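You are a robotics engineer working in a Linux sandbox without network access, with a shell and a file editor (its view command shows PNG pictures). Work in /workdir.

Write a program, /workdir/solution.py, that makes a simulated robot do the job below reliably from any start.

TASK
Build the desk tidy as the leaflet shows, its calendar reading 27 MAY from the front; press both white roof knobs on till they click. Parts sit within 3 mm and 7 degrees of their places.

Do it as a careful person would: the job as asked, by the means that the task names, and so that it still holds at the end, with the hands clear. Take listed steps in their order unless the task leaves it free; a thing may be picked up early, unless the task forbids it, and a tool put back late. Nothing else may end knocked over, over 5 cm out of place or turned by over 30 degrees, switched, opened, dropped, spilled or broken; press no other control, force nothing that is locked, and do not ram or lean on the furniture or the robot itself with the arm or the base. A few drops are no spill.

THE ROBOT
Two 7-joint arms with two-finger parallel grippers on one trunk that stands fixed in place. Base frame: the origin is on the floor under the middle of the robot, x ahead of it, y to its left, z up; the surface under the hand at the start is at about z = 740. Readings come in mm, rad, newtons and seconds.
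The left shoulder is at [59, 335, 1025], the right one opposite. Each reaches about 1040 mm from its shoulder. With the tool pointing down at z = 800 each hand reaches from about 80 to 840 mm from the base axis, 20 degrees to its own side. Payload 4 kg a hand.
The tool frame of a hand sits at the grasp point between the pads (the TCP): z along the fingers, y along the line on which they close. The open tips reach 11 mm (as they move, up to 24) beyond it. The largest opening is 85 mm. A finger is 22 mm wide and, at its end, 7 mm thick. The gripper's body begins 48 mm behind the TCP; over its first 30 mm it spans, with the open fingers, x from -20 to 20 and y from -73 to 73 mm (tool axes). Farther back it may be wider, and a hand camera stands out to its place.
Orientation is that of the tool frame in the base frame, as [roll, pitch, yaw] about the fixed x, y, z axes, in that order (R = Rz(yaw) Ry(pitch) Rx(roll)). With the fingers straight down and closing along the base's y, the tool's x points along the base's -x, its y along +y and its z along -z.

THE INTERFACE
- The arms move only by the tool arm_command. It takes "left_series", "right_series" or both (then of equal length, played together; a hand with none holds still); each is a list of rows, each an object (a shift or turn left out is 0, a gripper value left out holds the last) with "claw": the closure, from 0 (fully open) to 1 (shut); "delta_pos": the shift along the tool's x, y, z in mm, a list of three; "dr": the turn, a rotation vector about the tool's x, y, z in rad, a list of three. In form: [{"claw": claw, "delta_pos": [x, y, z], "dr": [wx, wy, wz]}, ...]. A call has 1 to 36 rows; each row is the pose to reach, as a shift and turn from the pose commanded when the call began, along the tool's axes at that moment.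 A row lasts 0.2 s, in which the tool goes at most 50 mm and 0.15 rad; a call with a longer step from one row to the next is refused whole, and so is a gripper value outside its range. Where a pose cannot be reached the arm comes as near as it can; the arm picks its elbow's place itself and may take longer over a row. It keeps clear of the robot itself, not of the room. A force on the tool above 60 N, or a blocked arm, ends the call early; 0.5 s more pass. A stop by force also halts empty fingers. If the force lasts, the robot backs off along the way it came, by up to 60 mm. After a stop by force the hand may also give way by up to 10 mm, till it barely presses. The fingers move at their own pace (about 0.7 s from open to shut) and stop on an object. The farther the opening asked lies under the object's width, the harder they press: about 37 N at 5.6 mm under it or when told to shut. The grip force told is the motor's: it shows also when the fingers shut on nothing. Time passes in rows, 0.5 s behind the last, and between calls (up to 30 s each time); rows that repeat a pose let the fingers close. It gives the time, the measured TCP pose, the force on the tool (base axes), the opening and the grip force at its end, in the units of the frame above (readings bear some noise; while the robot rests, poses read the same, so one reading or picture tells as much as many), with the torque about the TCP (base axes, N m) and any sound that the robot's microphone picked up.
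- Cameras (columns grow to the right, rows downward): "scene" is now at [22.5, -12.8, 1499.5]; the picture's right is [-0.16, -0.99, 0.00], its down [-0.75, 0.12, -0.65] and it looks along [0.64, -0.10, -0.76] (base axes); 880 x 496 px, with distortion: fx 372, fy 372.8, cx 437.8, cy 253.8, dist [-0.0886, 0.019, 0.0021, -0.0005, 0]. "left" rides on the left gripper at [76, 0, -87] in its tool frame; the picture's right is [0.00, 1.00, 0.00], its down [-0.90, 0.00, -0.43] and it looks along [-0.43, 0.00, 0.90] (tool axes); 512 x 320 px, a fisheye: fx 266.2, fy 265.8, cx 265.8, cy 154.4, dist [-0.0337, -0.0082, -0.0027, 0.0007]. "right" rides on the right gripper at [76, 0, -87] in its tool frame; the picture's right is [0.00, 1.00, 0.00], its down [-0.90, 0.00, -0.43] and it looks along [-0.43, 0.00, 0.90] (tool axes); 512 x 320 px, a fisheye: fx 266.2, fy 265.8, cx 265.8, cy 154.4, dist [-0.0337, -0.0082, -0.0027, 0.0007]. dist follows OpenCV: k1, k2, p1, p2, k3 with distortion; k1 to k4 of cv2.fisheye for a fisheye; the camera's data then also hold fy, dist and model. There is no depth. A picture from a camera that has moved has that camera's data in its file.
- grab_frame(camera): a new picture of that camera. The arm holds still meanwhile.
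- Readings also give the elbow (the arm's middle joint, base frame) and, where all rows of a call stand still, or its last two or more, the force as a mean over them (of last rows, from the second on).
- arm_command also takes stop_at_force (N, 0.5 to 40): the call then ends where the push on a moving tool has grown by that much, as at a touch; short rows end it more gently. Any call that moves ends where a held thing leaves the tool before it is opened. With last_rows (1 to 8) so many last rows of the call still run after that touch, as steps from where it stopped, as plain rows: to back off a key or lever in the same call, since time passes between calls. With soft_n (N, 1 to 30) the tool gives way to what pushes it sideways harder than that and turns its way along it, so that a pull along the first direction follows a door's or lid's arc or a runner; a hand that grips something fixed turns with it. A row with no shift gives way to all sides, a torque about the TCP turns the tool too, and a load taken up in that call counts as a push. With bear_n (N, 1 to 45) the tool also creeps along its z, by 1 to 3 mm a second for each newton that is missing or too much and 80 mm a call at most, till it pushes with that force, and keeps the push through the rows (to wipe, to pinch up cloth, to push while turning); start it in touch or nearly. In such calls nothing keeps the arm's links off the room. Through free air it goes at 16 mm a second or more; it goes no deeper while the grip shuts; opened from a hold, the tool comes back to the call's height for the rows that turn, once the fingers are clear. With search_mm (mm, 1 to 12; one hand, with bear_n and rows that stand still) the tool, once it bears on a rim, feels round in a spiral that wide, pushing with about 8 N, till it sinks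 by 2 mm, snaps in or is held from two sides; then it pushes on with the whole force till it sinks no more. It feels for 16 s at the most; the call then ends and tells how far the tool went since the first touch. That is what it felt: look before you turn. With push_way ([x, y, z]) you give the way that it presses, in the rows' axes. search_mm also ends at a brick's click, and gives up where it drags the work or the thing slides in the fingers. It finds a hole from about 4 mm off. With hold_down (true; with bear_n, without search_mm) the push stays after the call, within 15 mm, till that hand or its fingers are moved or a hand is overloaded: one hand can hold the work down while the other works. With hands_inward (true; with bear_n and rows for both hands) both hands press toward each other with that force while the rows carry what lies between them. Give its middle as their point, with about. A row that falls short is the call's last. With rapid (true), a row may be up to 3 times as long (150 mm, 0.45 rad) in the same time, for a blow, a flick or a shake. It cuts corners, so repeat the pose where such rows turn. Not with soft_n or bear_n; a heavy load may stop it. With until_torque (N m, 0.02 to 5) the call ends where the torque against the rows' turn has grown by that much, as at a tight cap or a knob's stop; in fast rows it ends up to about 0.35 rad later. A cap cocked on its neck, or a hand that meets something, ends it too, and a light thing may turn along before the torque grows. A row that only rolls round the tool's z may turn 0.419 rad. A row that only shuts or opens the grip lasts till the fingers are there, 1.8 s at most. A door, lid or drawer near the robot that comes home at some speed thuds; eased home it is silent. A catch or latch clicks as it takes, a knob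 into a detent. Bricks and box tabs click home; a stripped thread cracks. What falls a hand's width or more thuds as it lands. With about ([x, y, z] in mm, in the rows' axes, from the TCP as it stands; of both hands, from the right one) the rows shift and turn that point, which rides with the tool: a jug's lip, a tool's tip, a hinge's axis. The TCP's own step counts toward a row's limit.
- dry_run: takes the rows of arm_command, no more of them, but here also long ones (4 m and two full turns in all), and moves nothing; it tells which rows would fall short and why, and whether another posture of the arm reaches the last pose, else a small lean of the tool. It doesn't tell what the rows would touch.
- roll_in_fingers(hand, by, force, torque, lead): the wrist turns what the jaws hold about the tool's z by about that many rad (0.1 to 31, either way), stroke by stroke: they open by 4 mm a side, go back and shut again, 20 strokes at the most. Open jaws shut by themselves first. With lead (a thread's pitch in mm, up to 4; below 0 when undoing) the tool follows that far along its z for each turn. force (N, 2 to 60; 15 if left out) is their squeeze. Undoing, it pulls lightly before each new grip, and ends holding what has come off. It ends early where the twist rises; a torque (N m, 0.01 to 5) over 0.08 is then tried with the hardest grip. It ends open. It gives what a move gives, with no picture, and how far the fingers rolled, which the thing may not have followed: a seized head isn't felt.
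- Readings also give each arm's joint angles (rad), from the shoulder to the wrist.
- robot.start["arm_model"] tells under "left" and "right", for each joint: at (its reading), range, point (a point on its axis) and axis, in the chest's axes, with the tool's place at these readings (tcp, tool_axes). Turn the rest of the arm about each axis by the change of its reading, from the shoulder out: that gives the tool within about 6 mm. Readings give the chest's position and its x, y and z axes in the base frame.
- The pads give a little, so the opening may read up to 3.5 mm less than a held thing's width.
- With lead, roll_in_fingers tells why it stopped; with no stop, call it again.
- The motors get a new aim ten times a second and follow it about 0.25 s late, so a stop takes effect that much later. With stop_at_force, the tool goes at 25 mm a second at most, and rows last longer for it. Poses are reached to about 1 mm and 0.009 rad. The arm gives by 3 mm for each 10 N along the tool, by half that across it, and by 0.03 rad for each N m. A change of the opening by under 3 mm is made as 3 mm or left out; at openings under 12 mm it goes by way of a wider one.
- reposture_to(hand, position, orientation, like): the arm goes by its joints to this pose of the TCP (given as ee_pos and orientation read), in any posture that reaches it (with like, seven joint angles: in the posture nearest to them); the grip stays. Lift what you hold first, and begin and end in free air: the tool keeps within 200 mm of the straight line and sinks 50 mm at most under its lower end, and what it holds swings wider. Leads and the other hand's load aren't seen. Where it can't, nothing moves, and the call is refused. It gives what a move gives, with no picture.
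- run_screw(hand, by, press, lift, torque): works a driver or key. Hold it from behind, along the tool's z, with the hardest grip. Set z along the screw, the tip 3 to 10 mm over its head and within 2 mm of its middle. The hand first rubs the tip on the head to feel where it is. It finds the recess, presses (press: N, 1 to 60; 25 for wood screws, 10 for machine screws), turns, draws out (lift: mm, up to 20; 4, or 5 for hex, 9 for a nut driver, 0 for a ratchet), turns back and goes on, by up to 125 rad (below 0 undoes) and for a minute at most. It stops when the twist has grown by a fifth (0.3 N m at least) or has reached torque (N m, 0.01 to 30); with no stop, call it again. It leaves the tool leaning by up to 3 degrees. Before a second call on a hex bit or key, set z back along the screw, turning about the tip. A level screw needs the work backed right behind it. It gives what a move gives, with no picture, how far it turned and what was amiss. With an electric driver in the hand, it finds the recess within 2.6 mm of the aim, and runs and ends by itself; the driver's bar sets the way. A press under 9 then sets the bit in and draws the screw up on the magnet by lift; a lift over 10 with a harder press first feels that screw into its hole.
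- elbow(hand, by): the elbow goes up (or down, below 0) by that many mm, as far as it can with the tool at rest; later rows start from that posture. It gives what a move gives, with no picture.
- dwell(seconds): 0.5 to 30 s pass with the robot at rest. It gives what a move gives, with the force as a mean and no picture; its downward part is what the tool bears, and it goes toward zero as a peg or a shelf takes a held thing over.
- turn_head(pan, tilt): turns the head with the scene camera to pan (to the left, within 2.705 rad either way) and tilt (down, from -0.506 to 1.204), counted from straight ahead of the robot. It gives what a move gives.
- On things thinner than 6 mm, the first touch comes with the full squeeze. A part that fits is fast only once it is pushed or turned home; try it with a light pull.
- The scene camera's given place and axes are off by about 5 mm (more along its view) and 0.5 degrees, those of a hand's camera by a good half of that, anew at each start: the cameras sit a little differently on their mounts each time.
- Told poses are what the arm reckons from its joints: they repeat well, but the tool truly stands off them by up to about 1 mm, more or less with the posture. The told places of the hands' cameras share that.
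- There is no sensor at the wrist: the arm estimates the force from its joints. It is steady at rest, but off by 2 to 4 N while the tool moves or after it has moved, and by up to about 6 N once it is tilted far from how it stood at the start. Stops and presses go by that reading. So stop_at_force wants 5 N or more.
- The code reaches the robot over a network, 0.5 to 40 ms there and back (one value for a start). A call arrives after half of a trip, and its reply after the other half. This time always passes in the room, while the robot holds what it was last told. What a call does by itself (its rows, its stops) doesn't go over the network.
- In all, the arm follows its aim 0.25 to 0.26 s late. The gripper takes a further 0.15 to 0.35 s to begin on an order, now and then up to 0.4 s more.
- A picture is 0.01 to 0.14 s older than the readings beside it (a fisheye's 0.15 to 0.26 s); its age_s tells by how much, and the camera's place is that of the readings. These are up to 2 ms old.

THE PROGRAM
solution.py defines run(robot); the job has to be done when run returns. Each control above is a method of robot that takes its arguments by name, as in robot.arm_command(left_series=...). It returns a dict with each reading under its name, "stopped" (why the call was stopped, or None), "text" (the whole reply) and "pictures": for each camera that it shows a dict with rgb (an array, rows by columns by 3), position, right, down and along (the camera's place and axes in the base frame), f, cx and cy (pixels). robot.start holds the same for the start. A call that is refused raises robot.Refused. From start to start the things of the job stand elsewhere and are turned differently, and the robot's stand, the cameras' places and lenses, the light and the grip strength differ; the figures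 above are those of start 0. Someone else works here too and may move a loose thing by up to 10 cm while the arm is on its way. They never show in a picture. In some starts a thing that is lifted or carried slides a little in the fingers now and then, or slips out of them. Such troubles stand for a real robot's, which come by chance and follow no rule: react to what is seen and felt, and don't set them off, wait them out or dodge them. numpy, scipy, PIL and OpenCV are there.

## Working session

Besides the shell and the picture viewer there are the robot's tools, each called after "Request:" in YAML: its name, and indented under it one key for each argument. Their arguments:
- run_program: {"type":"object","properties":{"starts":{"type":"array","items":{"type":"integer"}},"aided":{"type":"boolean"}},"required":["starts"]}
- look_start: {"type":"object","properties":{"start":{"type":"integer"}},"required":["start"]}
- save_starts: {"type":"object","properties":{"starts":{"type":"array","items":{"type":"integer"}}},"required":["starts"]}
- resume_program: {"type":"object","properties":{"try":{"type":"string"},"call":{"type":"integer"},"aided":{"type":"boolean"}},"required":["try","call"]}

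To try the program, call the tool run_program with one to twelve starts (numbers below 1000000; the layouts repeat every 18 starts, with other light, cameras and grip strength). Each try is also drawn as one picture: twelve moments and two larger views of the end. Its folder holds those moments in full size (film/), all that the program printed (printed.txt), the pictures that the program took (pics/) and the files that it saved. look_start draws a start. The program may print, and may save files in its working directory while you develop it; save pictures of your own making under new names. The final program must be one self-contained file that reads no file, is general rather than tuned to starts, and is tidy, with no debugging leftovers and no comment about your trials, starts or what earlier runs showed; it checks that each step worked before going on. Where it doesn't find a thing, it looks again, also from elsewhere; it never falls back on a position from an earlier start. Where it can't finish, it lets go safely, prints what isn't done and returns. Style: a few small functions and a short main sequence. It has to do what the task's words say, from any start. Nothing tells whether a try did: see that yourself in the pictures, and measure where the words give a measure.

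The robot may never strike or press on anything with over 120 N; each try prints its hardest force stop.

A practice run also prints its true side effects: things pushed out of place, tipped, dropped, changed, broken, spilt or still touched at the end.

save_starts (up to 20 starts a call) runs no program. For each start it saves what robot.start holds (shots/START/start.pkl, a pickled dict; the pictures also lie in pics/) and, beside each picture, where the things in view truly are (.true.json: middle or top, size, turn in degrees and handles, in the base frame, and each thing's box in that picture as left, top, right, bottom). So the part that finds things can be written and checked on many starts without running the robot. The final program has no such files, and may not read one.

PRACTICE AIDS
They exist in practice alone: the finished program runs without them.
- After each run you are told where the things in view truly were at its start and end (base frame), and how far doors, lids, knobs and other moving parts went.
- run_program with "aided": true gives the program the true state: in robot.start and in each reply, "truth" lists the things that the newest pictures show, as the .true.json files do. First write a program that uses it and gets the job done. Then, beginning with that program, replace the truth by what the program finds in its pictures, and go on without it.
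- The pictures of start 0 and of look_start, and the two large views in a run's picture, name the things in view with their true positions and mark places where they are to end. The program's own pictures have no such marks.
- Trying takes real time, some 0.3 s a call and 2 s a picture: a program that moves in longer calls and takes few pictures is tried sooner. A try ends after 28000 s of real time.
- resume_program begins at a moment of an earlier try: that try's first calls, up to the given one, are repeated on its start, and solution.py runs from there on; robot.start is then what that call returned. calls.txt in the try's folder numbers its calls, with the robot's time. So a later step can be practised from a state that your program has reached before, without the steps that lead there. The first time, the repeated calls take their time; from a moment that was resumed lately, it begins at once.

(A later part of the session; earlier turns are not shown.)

```bash
cd /workdir/dev && wc -l src/*.py && cat src/00_head.py src/10_shape.py src/15_kit.py src/17_parts.py
```

```text
   104 src/00_head.py
   226 src/10_shape.py
    59 src/15_kit.py
   146 src/17_parts.py
   398 src/20_vision.py
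   154 src/30_arm.py
   165 src/40_desk.py
   330 src/50_find.py
   238 src/60_plan.py
   471 src/70_job.py
  2291 total
"""Builds the slot-together desk tidy and sets its calendar to 27 MAY.

Every part has a model made of boxes. The head camera finds the parts roughly, the hand
cameras fit the models' edges to a fraction of a millimetre, and each part is then picked,
measured in the fingers, lowered into its place and checked there.
Lengths are in mm, angles in rad, and poses are 4 x 4 matrices in the robot's base frame.
"""
import copy
import itertools
from collections import Counter, namedtuple
from functools import cached_property, lru_cache

import cv2
import numpy as np
from scipy import ndimage
from scipy.spatial import ConvexHull, KDTree
from scipy.spatial.transform import Rotation

X, Y, Z = AXES = np.eye(3)
DEG = np.pi / 180
HANDS = ("left", "right")


def NOTE(*words):
    pass


class Trouble(Exception):
    """The job cannot go on."""


class Mishap(Trouble):
    """A step went wrong in a way that another go may mend."""


# ---------------------------------------------------------------- poses

def unit(v):
    return np.asarray(v, float) / np.linalg.norm(v)


def pose(at=(0, 0, 0), turn=(0, 0, 0)):
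    """Pose from a place and a rotation vector or matrix."""
    T = np.eye(4)
    T[:3, :3] = turn if np.ndim(turn) == 2 else Rotation.from_rotvec(turn).as_matrix()
    T[:3, 3] = at
    return T


def spin(axis, angle):
    return pose(turn=np.asarray(axis, float) * angle)


def aimed(at, z, y):
    """Pose with the given z axis and its y axis as near to y as can be."""
    z = unit(z)
    y = unit(y - z * np.dot(y, z))
    return pose(at, np.c_[np.cross(y, z), y, z])


def inv(T):
    return pose(-T[:3, :3].T @ T[:3, 3], T[:3, :3].T)


def put(T, points):
    return np.asarray(points, float) @ T[:3, :3].T + T[:3, 3]


def twist(T):
    """Shift and rotation vector of a pose."""
    return np.r_[T[:3, 3], Rotation.from_matrix(T[:3, :3]).as_rotvec()]


def apart(A, B):
    """Distance and angle between two poses."""
    d = twist(inv(A) @ B)
    return np.linalg.norm(d[:3]), np.linalg.norm(d[3:])


def misfit(A, B):
    """About how far the ends of a part move from one pose to another."""
    return np.dot(apart(A, B), [1, 70])


def between(A, B, count):
    """So many even steps from pose A, the last one being B."""
    d = twist(inv(A) @ B)
    return [A @ pose(d[:3] * k / count, d[3:] * k / count) for k in range(1, count + 1)]


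def raised(T, by):
    return pose(Z * by) @ T


def turned(T, angle, about=(0, 0, 0)):
    """The pose turned about the upright through one of its own points."""
    at = put(T, about)
    return pose(at, Z * angle) @ pose(-at) @ T


def heading(T):
    return np.arctan2(T[1, 0], T[0, 0])


# ---------------------------------------------------------------- shapes

CUBE_WAYS = sorted((pose(turn=R.round()) for R in Rotation.create_group("O").as_matrix()), key=lambda S: -np.trace(S))
SIGHTS = Rotation.from_euler("ZY", np.c_[np.arange(160) * 2.4, np.arccos(np.linspace(-1, 1, 160))]).apply(Z)


def depth_in(boxes, points):
    """How deep each point lies in the deepest of the boxes (below 0: how far outside)."""
    p = points[..., None, :]
    return np.minimum(p - boxes[:, 0::2], boxes[:, 1::2] - p).min(-1).max(-1)


def ticks(lo, hi, step, rim=0.0):
    rim = min(rim, (hi - lo) / 4)
    n = max(2, round((hi - lo - 2 * rim) / step))
    return lo + rim + (np.arange(n) + 0.5) * (hi - lo - 2 * rim) / n


def box_lines(box, step, rim=None):
    """The twelve edges of a box, each as (points, axis); without a rim the points reach the corners."""
    span = np.reshape(box, (3, 2))
    for k in range(3):
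        i, j, (lo, hi) = (k + 1) % 3, (k + 2) % 3, span[k]
        t = np.linspace(lo, hi, int((hi - lo) / step) + 2) if rim is None else ticks(lo, hi, step, rim)
        for u, v in itertools.product(span[i], span[j]):
            yield u * AXES[i] + v * AXES[j] + t[:, None] * AXES[k], k


def ring(centre, axis, radius, count=12):
    """Points on a circle with the directions there, as (n, 6)."""
    a = np.linspace(0, 2 * np.pi, count, endpoint=False)[:, None]
    u, v, _ = aimed(centre, axis, [0.3, 0.5, 0.1])[:3, :3].T
    return np.c_[centre + radius * (u * np.cos(a) + v * np.sin(a)), v * np.cos(a) - u * np.sin(a)]


class Shape:
    """Boxes (x0, x1, y0, y1, z0, z1, colour) less cuts, with points on their edges and faces.

    Blunt boxes stand for round things: they hide and block, and their edges are given as curves.
    Faces narrower than rim show the plywood and not the box's colour.
    """

    def __init__(self, boxes, cuts=(), blunt=(), curves=(), step=3.0, rim=7.0):
        self.colours = [b[6] for b in [*boxes, *blunt]]
        self.boxes = np.array([b[:6] for b in [*boxes, *blunt]], float)
        self.sharp, self.cuts = self.boxes[:len(boxes)], np.array(cuts, float).reshape(-1, 6)
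        self.curves, self.step, self.rim = curves, step, rim
        self.lo, self.hi = self.boxes[:, 0::2].min(0), self.boxes[:, 1::2].max(0)
        self.middle, self.size = (self.lo + self.hi) / 2, self.hi - self.lo
        self.corners = np.array(list(itertools.product(*zip(self.lo, self.hi))))
        self.hull = np.array([c for box in self.boxes for c in itertools.product(*box.reshape(3, 2))])

    def holds(self, points):
        inside = depth_in(self.boxes, points) > 0
        return inside & (depth_in(self.cuts, points) < 0) if len(self.cuts) else inside

    @cached_property
    def frame(self):
        """Points all along the boxes' edges, for clearances."""
        steps = np.clip((self.boxes[:, 1::2] - self.boxes[:, 0::2]).min(1) / 3, 4, 40)
        return np.vstack([p for box, step in zip(self.boxes, steps) for p, _ in box_lines(box, step)])

    @cached_property
    def edges(self):
        """Points on the sharp edges with the directions there, as (n, 6)."""
        rims = [np.clip(cut.reshape(3, 2), box[0::2, None], box[1::2, None]) for cut in self.cuts for box in self.sharp]
        found = [np.zeros((0, 6)), *self.curves]
        for box in [*self.sharp, *(r for r in rims if np.ptp(r, axis=1).all())]:
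            for p, k in box_lines(box, self.step, 1.5):
                a, b = 0.1 * AXES[k - 1], 0.1 * AXES[k - 2]
                p = p[self.holds(p[:, None] + [a + b, a - b, b - a, -a - b]).sum(1) % 2 == 1]
                found.append(np.c_[p, np.tile(AXES[k], (len(p), 1))])
        return np.unique(np.vstack(found).round(3), axis=0)

    def outline(self, eye):
        return self.edges

    @cached_property
    def faces(self):
        """Points on the broad faces with their normals, as (n, 6), and their colours."""
        found, colours = [], []
        for (box, colour), k, side in itertools.product(zip(self.boxes, self.colours), range(3), (0, 1)):
            span, normal = box.reshape(3, 2), AXES[k] * (2 * side - 1)
            p = np.array(list(itertools.product(*([span[k, side]] if i == k else ticks(*span[i], 2 * self.step, 1)
                                                  for i in range(3)))))
            broad = colour is not None and np.delete(np.ptp(span, axis=1), k).min() > self.rim
            p = p[self.holds(p - 0.1 * normal) & ~self.holds(p + 0.1 * normal) & broad]
            found.append(np.c_[p, np.tile(normal, (len(p), 1))])
            colours += [colour] * len(p)
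        return np.vstack(found), np.array(colours)

    @cached_property
    def aspects(self):
        """For each of the SIGHTS: points over the faces that show, their colours, their area, and points on edges."""
        def spread(weights):
            return np.searchsorted(np.cumsum(weights), np.arange(1, 65) * 0.618034 % 1 * np.sum(weights))

        (faces, colours), body, found = self.faces, Body(self, np.eye(4)), []
        for eye in 1000 * SIGHTS:
            areas, edges = np.maximum(faces[:, 3:] @ eye, 0) * ~body.hides(faces[:, :3], eye), self.outline(eye)
            found.append((faces[spread(areas), :3], np.searchsorted(np.unique(colours), colours[spread(areas)]),
                          areas.sum(), edges[spread(~body.hides(edges[:, :3], eye))]))
        points, colours, areas, edges = map(np.array, zip(*found))
        return points, colours, areas / areas.mean(), edges

    @cached_property
    def flips(self):
        """The turns that lay the shape's bulk nearly on itself: those that its details tell apart, and the rest."""
        spans, found = self.boxes.reshape(-1, 3, 2), ([], [])
        volumes = np.ptp(spans, axis=2).prod(1)
        bulk = spans[volumes > 0.35 * volumes.max()]
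        size, centre = np.ptp(bulk, axis=(0, 2)), (bulk.min((0, 2)) + bulk.max((0, 2))) / 2
        for S in CUBE_WAYS[1:] if len(self.sharp) else ():
            if np.abs(np.abs(S[:3, :3]) @ size - size).max() < 10:
                S = pose(centre) @ S @ pose(-centre)
                gaps = KDTree(self.edges[:, :3]).query(put(S, self.edges[:, :3]))[0]
                found[int(gaps.max() < 1.5 and len(set(self.colours)) == 1)].append(S)
        return found

    @cached_property
    def rests(self):
        """The poses in which the shape lies firmly on the plane z = 0 with its middle over the origin."""
        hull, found = ConvexHull(self.frame), []
        mass = np.average(self.boxes.reshape(-1, 3, 2).mean(2), 0, np.ptp(self.boxes.reshape(-1, 3, 2), axis=2).prod(1))
        for plane in np.unique(hull.equations.round(6), axis=0):
            T = pose(-Z * plane[3]) @ inv(aimed([0, 0, 0], -plane[:3], Y if abs(plane[1]) < 0.9 else Z))
            T = raised(T, -put(T, self.frame)[:, 2].min())
            points, centre = put(T, self.frame), put(T, mass)
            foot = ConvexHull(points[points[:, 2] < 0.05, :2], qhull_options="QJ").equations
            if (foot @ [*centre[:2], 1]).max() < -0.2 * centre[2]:
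                found.append(pose(-put(T, self.middle) * [1, 1, 0]) @ T)
        return sorted(found, key=lambda T: -T[2, 2])


class Ball(Shape):
    """A ball round the origin, whose outline depends on where it is seen from."""

    def __init__(self, radius, foot, colour):
        r = radius * 0.55
        super().__init__([], blunt=[(-r, r, -r, r, -r, r, colour)], step=1.5)
        self.radius, self.lo[2] = radius, -foot
        self.corners = np.array(list(itertools.product((-radius, radius), (-radius, radius), (-foot, radius))))
        self.hull, self.size, self.rests = radius * SIGHTS, np.ptp(self.corners, axis=0), [pose(Z * foot)]

    def outline(self, eye):
        k = (self.radius / np.linalg.norm(eye)) ** 2
        return ring(k * eye, eye, self.radius * np.sqrt(1 - k), 40)


class Body:
    """A shape at a pose. With a parent, it moves with that body."""

    def __init__(self, shape, local=None, parent=None):
        self.shape, self.local, self.parent = shape, local, parent

    @property
    def T(self):
        return self.parent.T @ self.local if self.parent else self.local

    @T.setter
    def T(self, T):
        self.local = inv(self.parent.T) @ T if self.parent else T

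    @property
    def middle(self):
        return put(self.T, self.shape.middle)

    def is_near(self, point, distance):
        return depth_in(self.shape.boxes, put(inv(self.T), point)) > -distance

    def hides(self, points, eye):
        """Which points this body hides from the eye."""
        back = inv(self.T)
        p = put(back, points)
        d = put(back, eye) - p
        d[np.abs(d) < 1e-9] = 1e-9
        a = (self.shape.boxes[:, 0::2] + 0.05 - p[:, None]) / d[:, None]
        b = (self.shape.boxes[:, 1::2] - 0.05 - p[:, None]) / d[:, None]
        enter, leave = np.minimum(a, b).max(-1), np.maximum(a, b).min(-1)
        return ((enter < leave) & (leave > 0) & (enter < 1)).any(1)

    def exposure(self, eyes, others):
        """How much of this body's faces shows from each eye, as a share of the most that does."""
        faces = self.shape.faces[0][::1 + len(self.shape.faces[0]) // 200]
        points, normals = put(self.T, faces[:, :3]), faces[:, 3:] @ self.T[:3, :3].T
        near = [self, *(other for other in others if self.clearance([other], 150) < 150)]
        areas = np.array([np.maximum(normals @ unit(eye - self.middle), 0)
                          @ ~np.any([body.hides(points, eye) for body in near], axis=0) for eye in eyes])
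        return areas / max(areas.max(), 1e-9)

    def clearance(self, others, enough=25.0):
        """The least distance to the other bodies, up to enough; below 0 they overlap."""
        least, back = enough, inv(self.T)
        for other in others:
            T = back @ other.T
            corners = put(T, other.shape.corners)
            if np.maximum(corners.min(0) - self.shape.hi, self.shape.lo - corners.max(0)).max() < least:
                for shape, p in (self.shape, put(T, other.shape.frame)), (other.shape, put(inv(T), self.shape.frame)):
                    p = p[((p > shape.lo - least) & (p < shape.hi + least)).all(1)]
                    least = min(least, -depth_in(shape.boxes, p).max(initial=-least))
        return least


def both(box):
    """A box and its mirror image in x."""
    return [box, (-box[1], -box[0], *box[2:])]


def tip_reach(width):
    """How far the finger tips stand beyond the TCP at an opening."""
    return 24.3 - 57.15 * (1 - np.cos(np.arcsin((width / 2 - 5.5) / 57.15)))


@lru_cache
def gripper(width, grown=0):
    """The fingers with their links, the hand, the cameras and the wrist, in the tool frame."""
    w, tip = width / 2, tip_reach(width)
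    finger = [(11, w, w + 7, tip - 37, tip), (11, w, w + 14.5, tip - 43, tip - 7),
              (15, w, w + 27, tip - 52, tip - 44), (20, min(w, 8), min(w + 45, 73), -80, tip - 52)]
    boxes = [(-x - grown, x + grown, *sorted((s * y0, s * (y1 + grown))), z0, z1 + grown, None)
             for x, y0, y1, z0, z1 in finger for s in (-1, 1)]
    hand = [(-20, 20, -40, 40, -80, -48, None), (-46, 46, -50, 50, -355, -80, None),
            (50, 100, -22, 22, -115, -68, None), (0, 90, -50, 50, -205, -140, None)]
    return Shape([], blunt=boxes + hand[:2 if grown else 4])


# ---------------------------------------------------------------- the kit
# A part's frame lies as in the finished tidy: x to the right seen from the front, y to the back, z up.

def gap(u):
    return u - 3.25, u + 3.25


def tall_wall(side):
    """The ledge is on the face that looks to the middle of the tidy."""
    ledge = (*sorted((-3 * side, -8.5 * side)), -38, 21.5, 0, 26, "wood")
    return Shape([(-3, 3, -38, 38, 0, 84, "purple"), (-3, 3, -15, 9, -8, 0, "purple"), ledge],
                 [(-4, 4, *gap(-25), 45, 85), (-4, 4, *gap(25), -1, 35)], [(-2.3, 2.3, -11.3, -6.7, 84, 100, "wood")])


def flower():
    hearts = [put(spin(Y, k * np.pi / 3), 10 * Z) + 24 * Z for k in range(6)]
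    petals = np.vstack([ring(heart, Y, 6.7, 18) for heart in hearts])
    outer = (np.linalg.norm(petals[:, None, :3] - hearts, axis=2).min(1) > 6.6) & (petals[:, 2] > 12.5)
    face = np.vstack([petals[outer & (np.linalg.norm(petals[:, :3] - 24 * Z, axis=1) > 10)], ring(24 * Z, Y, 5.3)])
    return Shape([(-13, 13, -3, 3, 0, 7.5, "orange"), (-9, 9, -3, 3, -6, 0, "orange")], (),
                 [(-6, 6, -3, 3, 7.5, 37, "orange"), (-15.2, 15.2, -3, 3, 16, 32, "orange")],
                 [face + [0, y, 0, 0, 0, 0] for y in (-3, 3)])


def bar(colour):
    return Shape([(-36, 36, -6, 6, -6, 6, colour)])


def cube(colour):
    return Shape([(-18, 18, -18, 18, -18, 18, colour)])


BASE = Shape([(-130, 130, -46, 46, -13, 0, "wood")],
             [*both((*gap(40.5), -16.3, 8.2, -9, 1)), *both((*gap(108.5), -16.3, 8.2, -9, 1)),
              *both((42.3, 72.8, *gap(24), -9, 1))])
BACK_WALL = Shape([(-123.5, 123.5, -3, 3, 0, 70, "wood"), *both((42.5, 72.5, -3, 3, -8, 0, "wood"))],
                  [c for x, z in ((40.5, 35), (74.5, 52), (108.5, 35)) for c in both((*gap(x), -4, 4, z, 71))])
END_WALL = Shape([(-3, 3, -38, 38, 0, 70, "teal"), (-3, 3, -15, 9, -8, 0, "teal")],
                 [(-4, 4, *gap(-25), 45, 71), (-4, 4, *gap(25), -1, 35)])
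DIVIDER = Shape([(-3, 3, -38, 38, 0, 70, "yellow")], [(-4, 4, *gap(y), -1, 52) for y in (-25, 25)])
FRONT_PANEL = Shape([(-43, 43, -3, 3, 45, 70, "pink"), (-36.7, 43, -3, 3, 0, 45, "pink")],
                    [(*gap(28), -4, 4, -1, 45), (*gap(-6), -4, 4, 52, 71)])
DRAWER = Shape([(-31.5, 31.5, -28.5, -24.6, 0, 24, "pink"), (-31.5, 31.5, 25, 28.5, 0, 24, "wood"),
                *both((28, 31.5, -24.6, 25, 0, 24, "wood")), (-28, 28, -24.6, 25, 0, 3.8, "wood")],
               blunt=[(-6, 6, -39.5, -28.5, 6, 18, None)], rim=0)
SHELF = Shape([(-37, 37, -29.5, 29.5, 0, 6, "wood"), (-25, 25, 8.5, 14.4, 6, 34, "wood")])
ROOF = Shape([(-52, 52, -29, 29, 0, 6, "wood")], [(-9.2, 9.2, *gap(0), -1, 7)],
             curves=[ring([x, 0, z], Z, 2.7, 8) for x in (-40.5, 40.5) for z in (0, 6)])
KNOB = Ball(8.35, 7.3, "white")

TABLE_TOP = 740.0
TABLE = Shape([(-400, 400, -605, 605, -25, 0, "table")], step=25)
WALLS = Shape([(400, 900, -1100, 1100, -100, 1200, None), (-900, 900, -1100, -605, -100, 1200, None)])
LEAFLET = Shape([(0, 2, -215, 215, 0, 308, "paper")], step=12)
MAT = Shape([(-131, 131, -135, 135, 0, 6, "dark")], step=8)
STAND = Shape([(-126, 126, -28, 28, -12, 0, "dark")], step=8)
RACK = Shape([(-136, 136, -126, 48, -12, 0, "dark")], step=8)


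# Printed marks as bitmaps: digits of 16 x 24 dots a mm apart, words of 48 x 12 dots 2/3 mm apart.
MARKS = {
    "0": "01800ff01ff83ffc7c3c781e781ef81ef81ef81ef81ff81ff81ff81ff81ff81ef81ef81e783e7c3c3ffc3ff80ff003c0",
    "1": "01c007e00fe03fe07fe073e001e001e001e001e001e001e001e001e001e001e003e003e003f03ffe7fff7fff7fff7fff",
    "2": "000007f01ffc3ffe7c3e781e301f001e001e003e007e00fc01f803f007e00fc01f803f007e00ff00ffffffffffffffff",
    "3": "03c01ff83ffc7ffe7c3e781e001e001e003e00fc03f803f803fc007e003f001f301f781ff83f7fff7ffe3ffc1ff80000",
    "4": "00000078007c00fc01fc03fc03fc077c0e3c0e3c1c3c3c3c783c703cf03cf87effffffffffff00fe007e003e003e003c",
    "6": "00000ff01ff83ffc7c3c781c7800f000f000f3f0fff8fffcfc3ef81ef81ef01ff01ff81e781e7c3e3ffc1ffc0ff00180",
    "7": "ffffffffffffffff001f003e003c007c00f800f001f001e003e003c007c007c007800f800f800f800f800f800f800f80",
    "8": "07e01ff83ffc7c3e781e781e781e781e3c3c3ffc0ff00ff03ffc7c3e781ef81ff81ff81ff81f781e7c3e3ffc1ff807e0",
    "MAY": "00000020000001e1c070030001e3e0ff9f8003fff1ff3f8003fffffe3f0003fffffe3f00"
           "03fffffe3e0003ffffff3c0001ffffff3c0001ffff9e3c0001ff7f0c3c00001c0e000800",
    "JUNE": "07800ce0c7fc07cc1cf0effc03dc1cf8ef1801dc1cf8ef0001dc1cfcef0001dc1cffeffc"
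            "01dc1cffeffc01dc1ce7ef00018c1ce7ef003f8f38e3ef803f87f8c3effe1e03e001c7fc",
    "JULY": "00c003c0081001ff07e01c3801ff07f01ef001ff87f00ff001ff87f007e001ff87f007c0"
            "01ff87f803c001ff8ff803c007fffffe03c00ff7fffe07c00fe3fffe07c00fc1f8f86180"}


def printed(text, depth, normal, up=Z):
    """A printed face: its pose on the part and its marks at two dots a mm."""
    rows, scale = (24, 2) if len(text) == 1 else (12, 4 / 3)
    dots = np.unpackbits(np.frombuffer(bytes.fromhex(MARKS[text]), np.uint8)).reshape(rows, -1)
    marks = np.pad(cv2.resize(dots.astype(np.float32), None, fx=scale, fy=scale), 3)
    return aimed(depth * normal, normal, up), cv2.GaussianBlur(marks, (0, 0), 1)


Grip = namedtuple("Grip", "T width cost")


def grips(at, across, width, tilts=(0, 15, 30, 42), up=Z, play=11.0, cost=0.0):
    """Grips in a part's frame that close along across and reach down to at, leaning by each tilt either way."""
    found = []
    for tilt in sorted({side * t * DEG for t in tilts for side in (1, -1)}):
        back, rise = put(spin(across, tilt), up), 11 * np.sin(tilt)
        tips = at + abs(rise) * up - np.clip(rise, -play, play) * np.cross(across, up)
        found += [Grip(aimed(tips + back * tip_reach(width), -back, flip * across), width, cost + tilt ** 2)
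                  for flip in (1, -1)]
    return found


@lru_cache
def spare_grips(shape):
    """Grips across a shape from each of its six sides: in the middle and near the ends, deep and less deep."""
    solid = Shape([(*box, None) for box, colour in zip(shape.boxes, shape.colours) if colour])
    found = []
    for up, across in itertools.product([*AXES, *-AXES], AXES):
        if abs(up @ across) > 0.5:
            continue
        side = np.cross(across, up)
        s, a, h = (solid.frame @ np.c_[side, across, up]).T
        end = np.ptp(s) / 2 - 12
        for off in (0, -end, end) if end > 15 else (0,):
            at = (s.min() + s.max()) / 2 + off
            near, deepest = abs(s - at) < 11, h.min() + 1.5
            for height in {max(h[near].max() - depth, deepest) for depth in (17, 33 * (len(shape.boxes) > 1) or 17)}:
                span = a[near & (h > height + 1)]
                if np.ptp(span) < 80:
                    tips = side * at + up * height + across * (span.min() + span.max()) / 2
                    found += grips(tips, across, np.ptp(span), (0, 20, 35, 45, 55), up, max(end + 4 - abs(off), 3),
                                   0.5 + abs(off) / 30 + np.ptp(span) / 80)
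    return found


ONE_WAY = [np.eye(4)]
TWO_WAYS = [np.eye(4), spin(Z, np.pi)]
BAR_WAYS = [S for S in CUBE_WAYS if S[0, 0]]


class Part(Body):
    """A piece of the kit, and how it goes into the tidy.

    place is its pose there, same lists the turns of it that are as good, and holds the grips to set it with.
    way lists the poses, from its place, that it is led through; at the last one it is let go. With a push,
    it is then pushed home at that height. It is lined up with the part named in on, or else with the base.
    """

    def __init__(self, name, shape, place, holds, same=ONE_WAY, way=ONE_WAY, push=None, on=None, prints=()):
        super().__init__(shape)
        self.name, self.place, self.same, self.way, self.push, self.on = name, place, same, way, push, on
        self.holds = [hold._replace(T=S @ hold.T) for S in (same if len(same) > 2 else ONE_WAY) for hold in holds]
        self.prints, self.home, self.seat, self.lost_at, self.tried = prints, None, None, None, Counter()

    @property
    def grips(self):
        return self.holds + (spare_grips(self.shape) if len(self.shape.sharp) else [])

    @property
    def placed(self):
        return self.seat is not None

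    @property
    def racked(self):
        return self.is_racked(self.T)

    def is_racked(self, T):
        """Whether it would stand, at this pose, in the holder that it came in."""
        return self.home is not None and misfit(T, self.home) < 30


def rolled(x, z, angle, edge):
    """A shift, and a roll about the bottom edge at x = edge that lifts the other one."""
    return pose([x + edge, 0, z], Y * angle * DEG * np.sign(edge)) @ pose(-X * edge)


def kit():
    """The parts in the order of the leaflet."""
    sides = {"left": -1, "right": 1}
    cube_hold = grips(Z * 2, Y, 36, (0, 15))
    return [
        Part("back wall", BACK_WALL, pose(24 * Y), [g for x in (0, -57, 57) for g in grips([x, 0, 54], Y, 6, (0, 15, 30, 40, 50), cost=abs(x) / 30)],
             TWO_WAYS),
        *(Part(f"{n} tall wall", tall_wall(s), pose([40.5 * s, -1, 0]), grips(64 * Z, X, 6)) for n, s in sides.items()),
        *(Part(f"{n} end wall", END_WALL, pose([108.5 * s, -1, 0]), grips(52 * Z, X, 6)) for n, s in sides.items()),
        *(Part(f"{n} front panel", FRONT_PANEL, pose([80.5 * s, -26, 0], Z * np.pi * (s < 0)),
               grips([-6, 0, 52], Y, 6, (0, 15)) + grips([-6, 0, 58], Y, 6, (0, 15, 30), cost=1)) for n, s in sides.items()),
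        *(Part(f"{n} divider", DIVIDER, pose([74.5 * s, -1, 0]),
               grips(53 * Z, X, 6) + grips(58 * Z, X, 6, cost=1), TWO_WAYS) for n, s in sides.items()),
        Part("drawer", DRAWER, pose(-8.5 * Y), grips([0, -17.5, 4], X, 63, (15, 25, 35), play=0), push=1.5,
             way=[pose(-28 * Y) @ W for W in (rolled(2, 28, 7, -31.5), rolled(2, 22, 7, -31.5), rolled(-0.8, 22, 7, -31.5),
                                              pose([-0.8, 0, 22]), pose([0, 0, 15]), pose())]),
        Part("shelf", SHELF, pose([0, -9, 26]), grips([0, 11.45, 19], Y, 5.9, (0,)),
             way=[pose([0, -6, 0])], push=1.5),
        Part("green bar", bar("green"), pose([0, -6.5, 38]), grips(Z * -4, Y, 12, (0, 15)), BAR_WAYS, [pose(-21 * Y)], 5.5, "shelf"),
        Part("blue bar", bar("blue"), pose([0, -18.5, 38]), grips(Z * -0.3, Y, 12, (0, 15)), BAR_WAYS, [pose(-12.5 * Y)], 5.5, "shelf"),
        Part("white bar", bar("white"), pose([0, -30.5, 38]), grips(Z * 1.5, Y, 12, (0,)), way=[pose([0, -1.2, 5])],
             push=5.5, on="shelf", prints=[printed("MAY", 6, -Y), printed("JUNE", 6, Z, Y), printed("JULY", 6, Y)]),
        Part("pink cube", cube("pink"), pose([-18.5, -19, 62]), cube_hold, on="shelf", way=[pose([4, -1, 50]), pose([4, -1, 4]), pose([-0.3, -1, 4]), pose([-0.3, -1, 0])],
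             prints=[printed("2", 18, -Y), printed("0", 18, Z, Y), printed("1", 18, -X), printed("3", 18, X),
                     printed("4", 18, Y)]),
        Part("cream cube", cube("cream"), pose([18.5, -19, 62]), cube_hold, on="shelf", way=[pose([0, -1, 0])],
             prints=[printed("7", 18, -Y), printed("6", 18, Z, Y), printed("0", 18, -X), printed("1", 18, X),
                     printed("2", 18, Y), printed("8", 18, -Z, -Y)]),
        Part("roof", ROOF, pose([0, -10, 84]), grips(Z * -4, Y, 58, (0, 15, 30)) + grips(Z * 1.5, Y, 58, (0, 15), cost=1.5),
             TWO_WAYS),
        *(Part(f"{n} knob", KNOB, pose([40.5 * s, -10, 97.3]), grips(-5.8 * Z, Y, 16.7, (0, 15, 30, 42, 50, 55, 58)),
               [spin(Z, a * DEG) for a in range(0, 360, 30)], on="roof") for n, s in sides.items()),
        Part("flower", flower(), pose([0, -10, 90]), grips(20 * Z, Y, 6), TWO_WAYS, on="roof")]


# How the flat parts come packed in their rack.
RACKED = {"left end wall": pose([-110, 0, 0]), "left divider": pose([-66, 0, -8]), "left tall wall": pose([-22, 0, 0]),
          "right end wall": pose([22, 0, 0]), "right divider": pose([66, 0, -8]), "right tall wall": pose([110, 0, 0]),
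          "left front panel": pose([-79.2, -92, -8], Z * np.pi), "right front panel": pose([20.9, -92, -8]),
          "flower": pose([105, -92, 0])}
```

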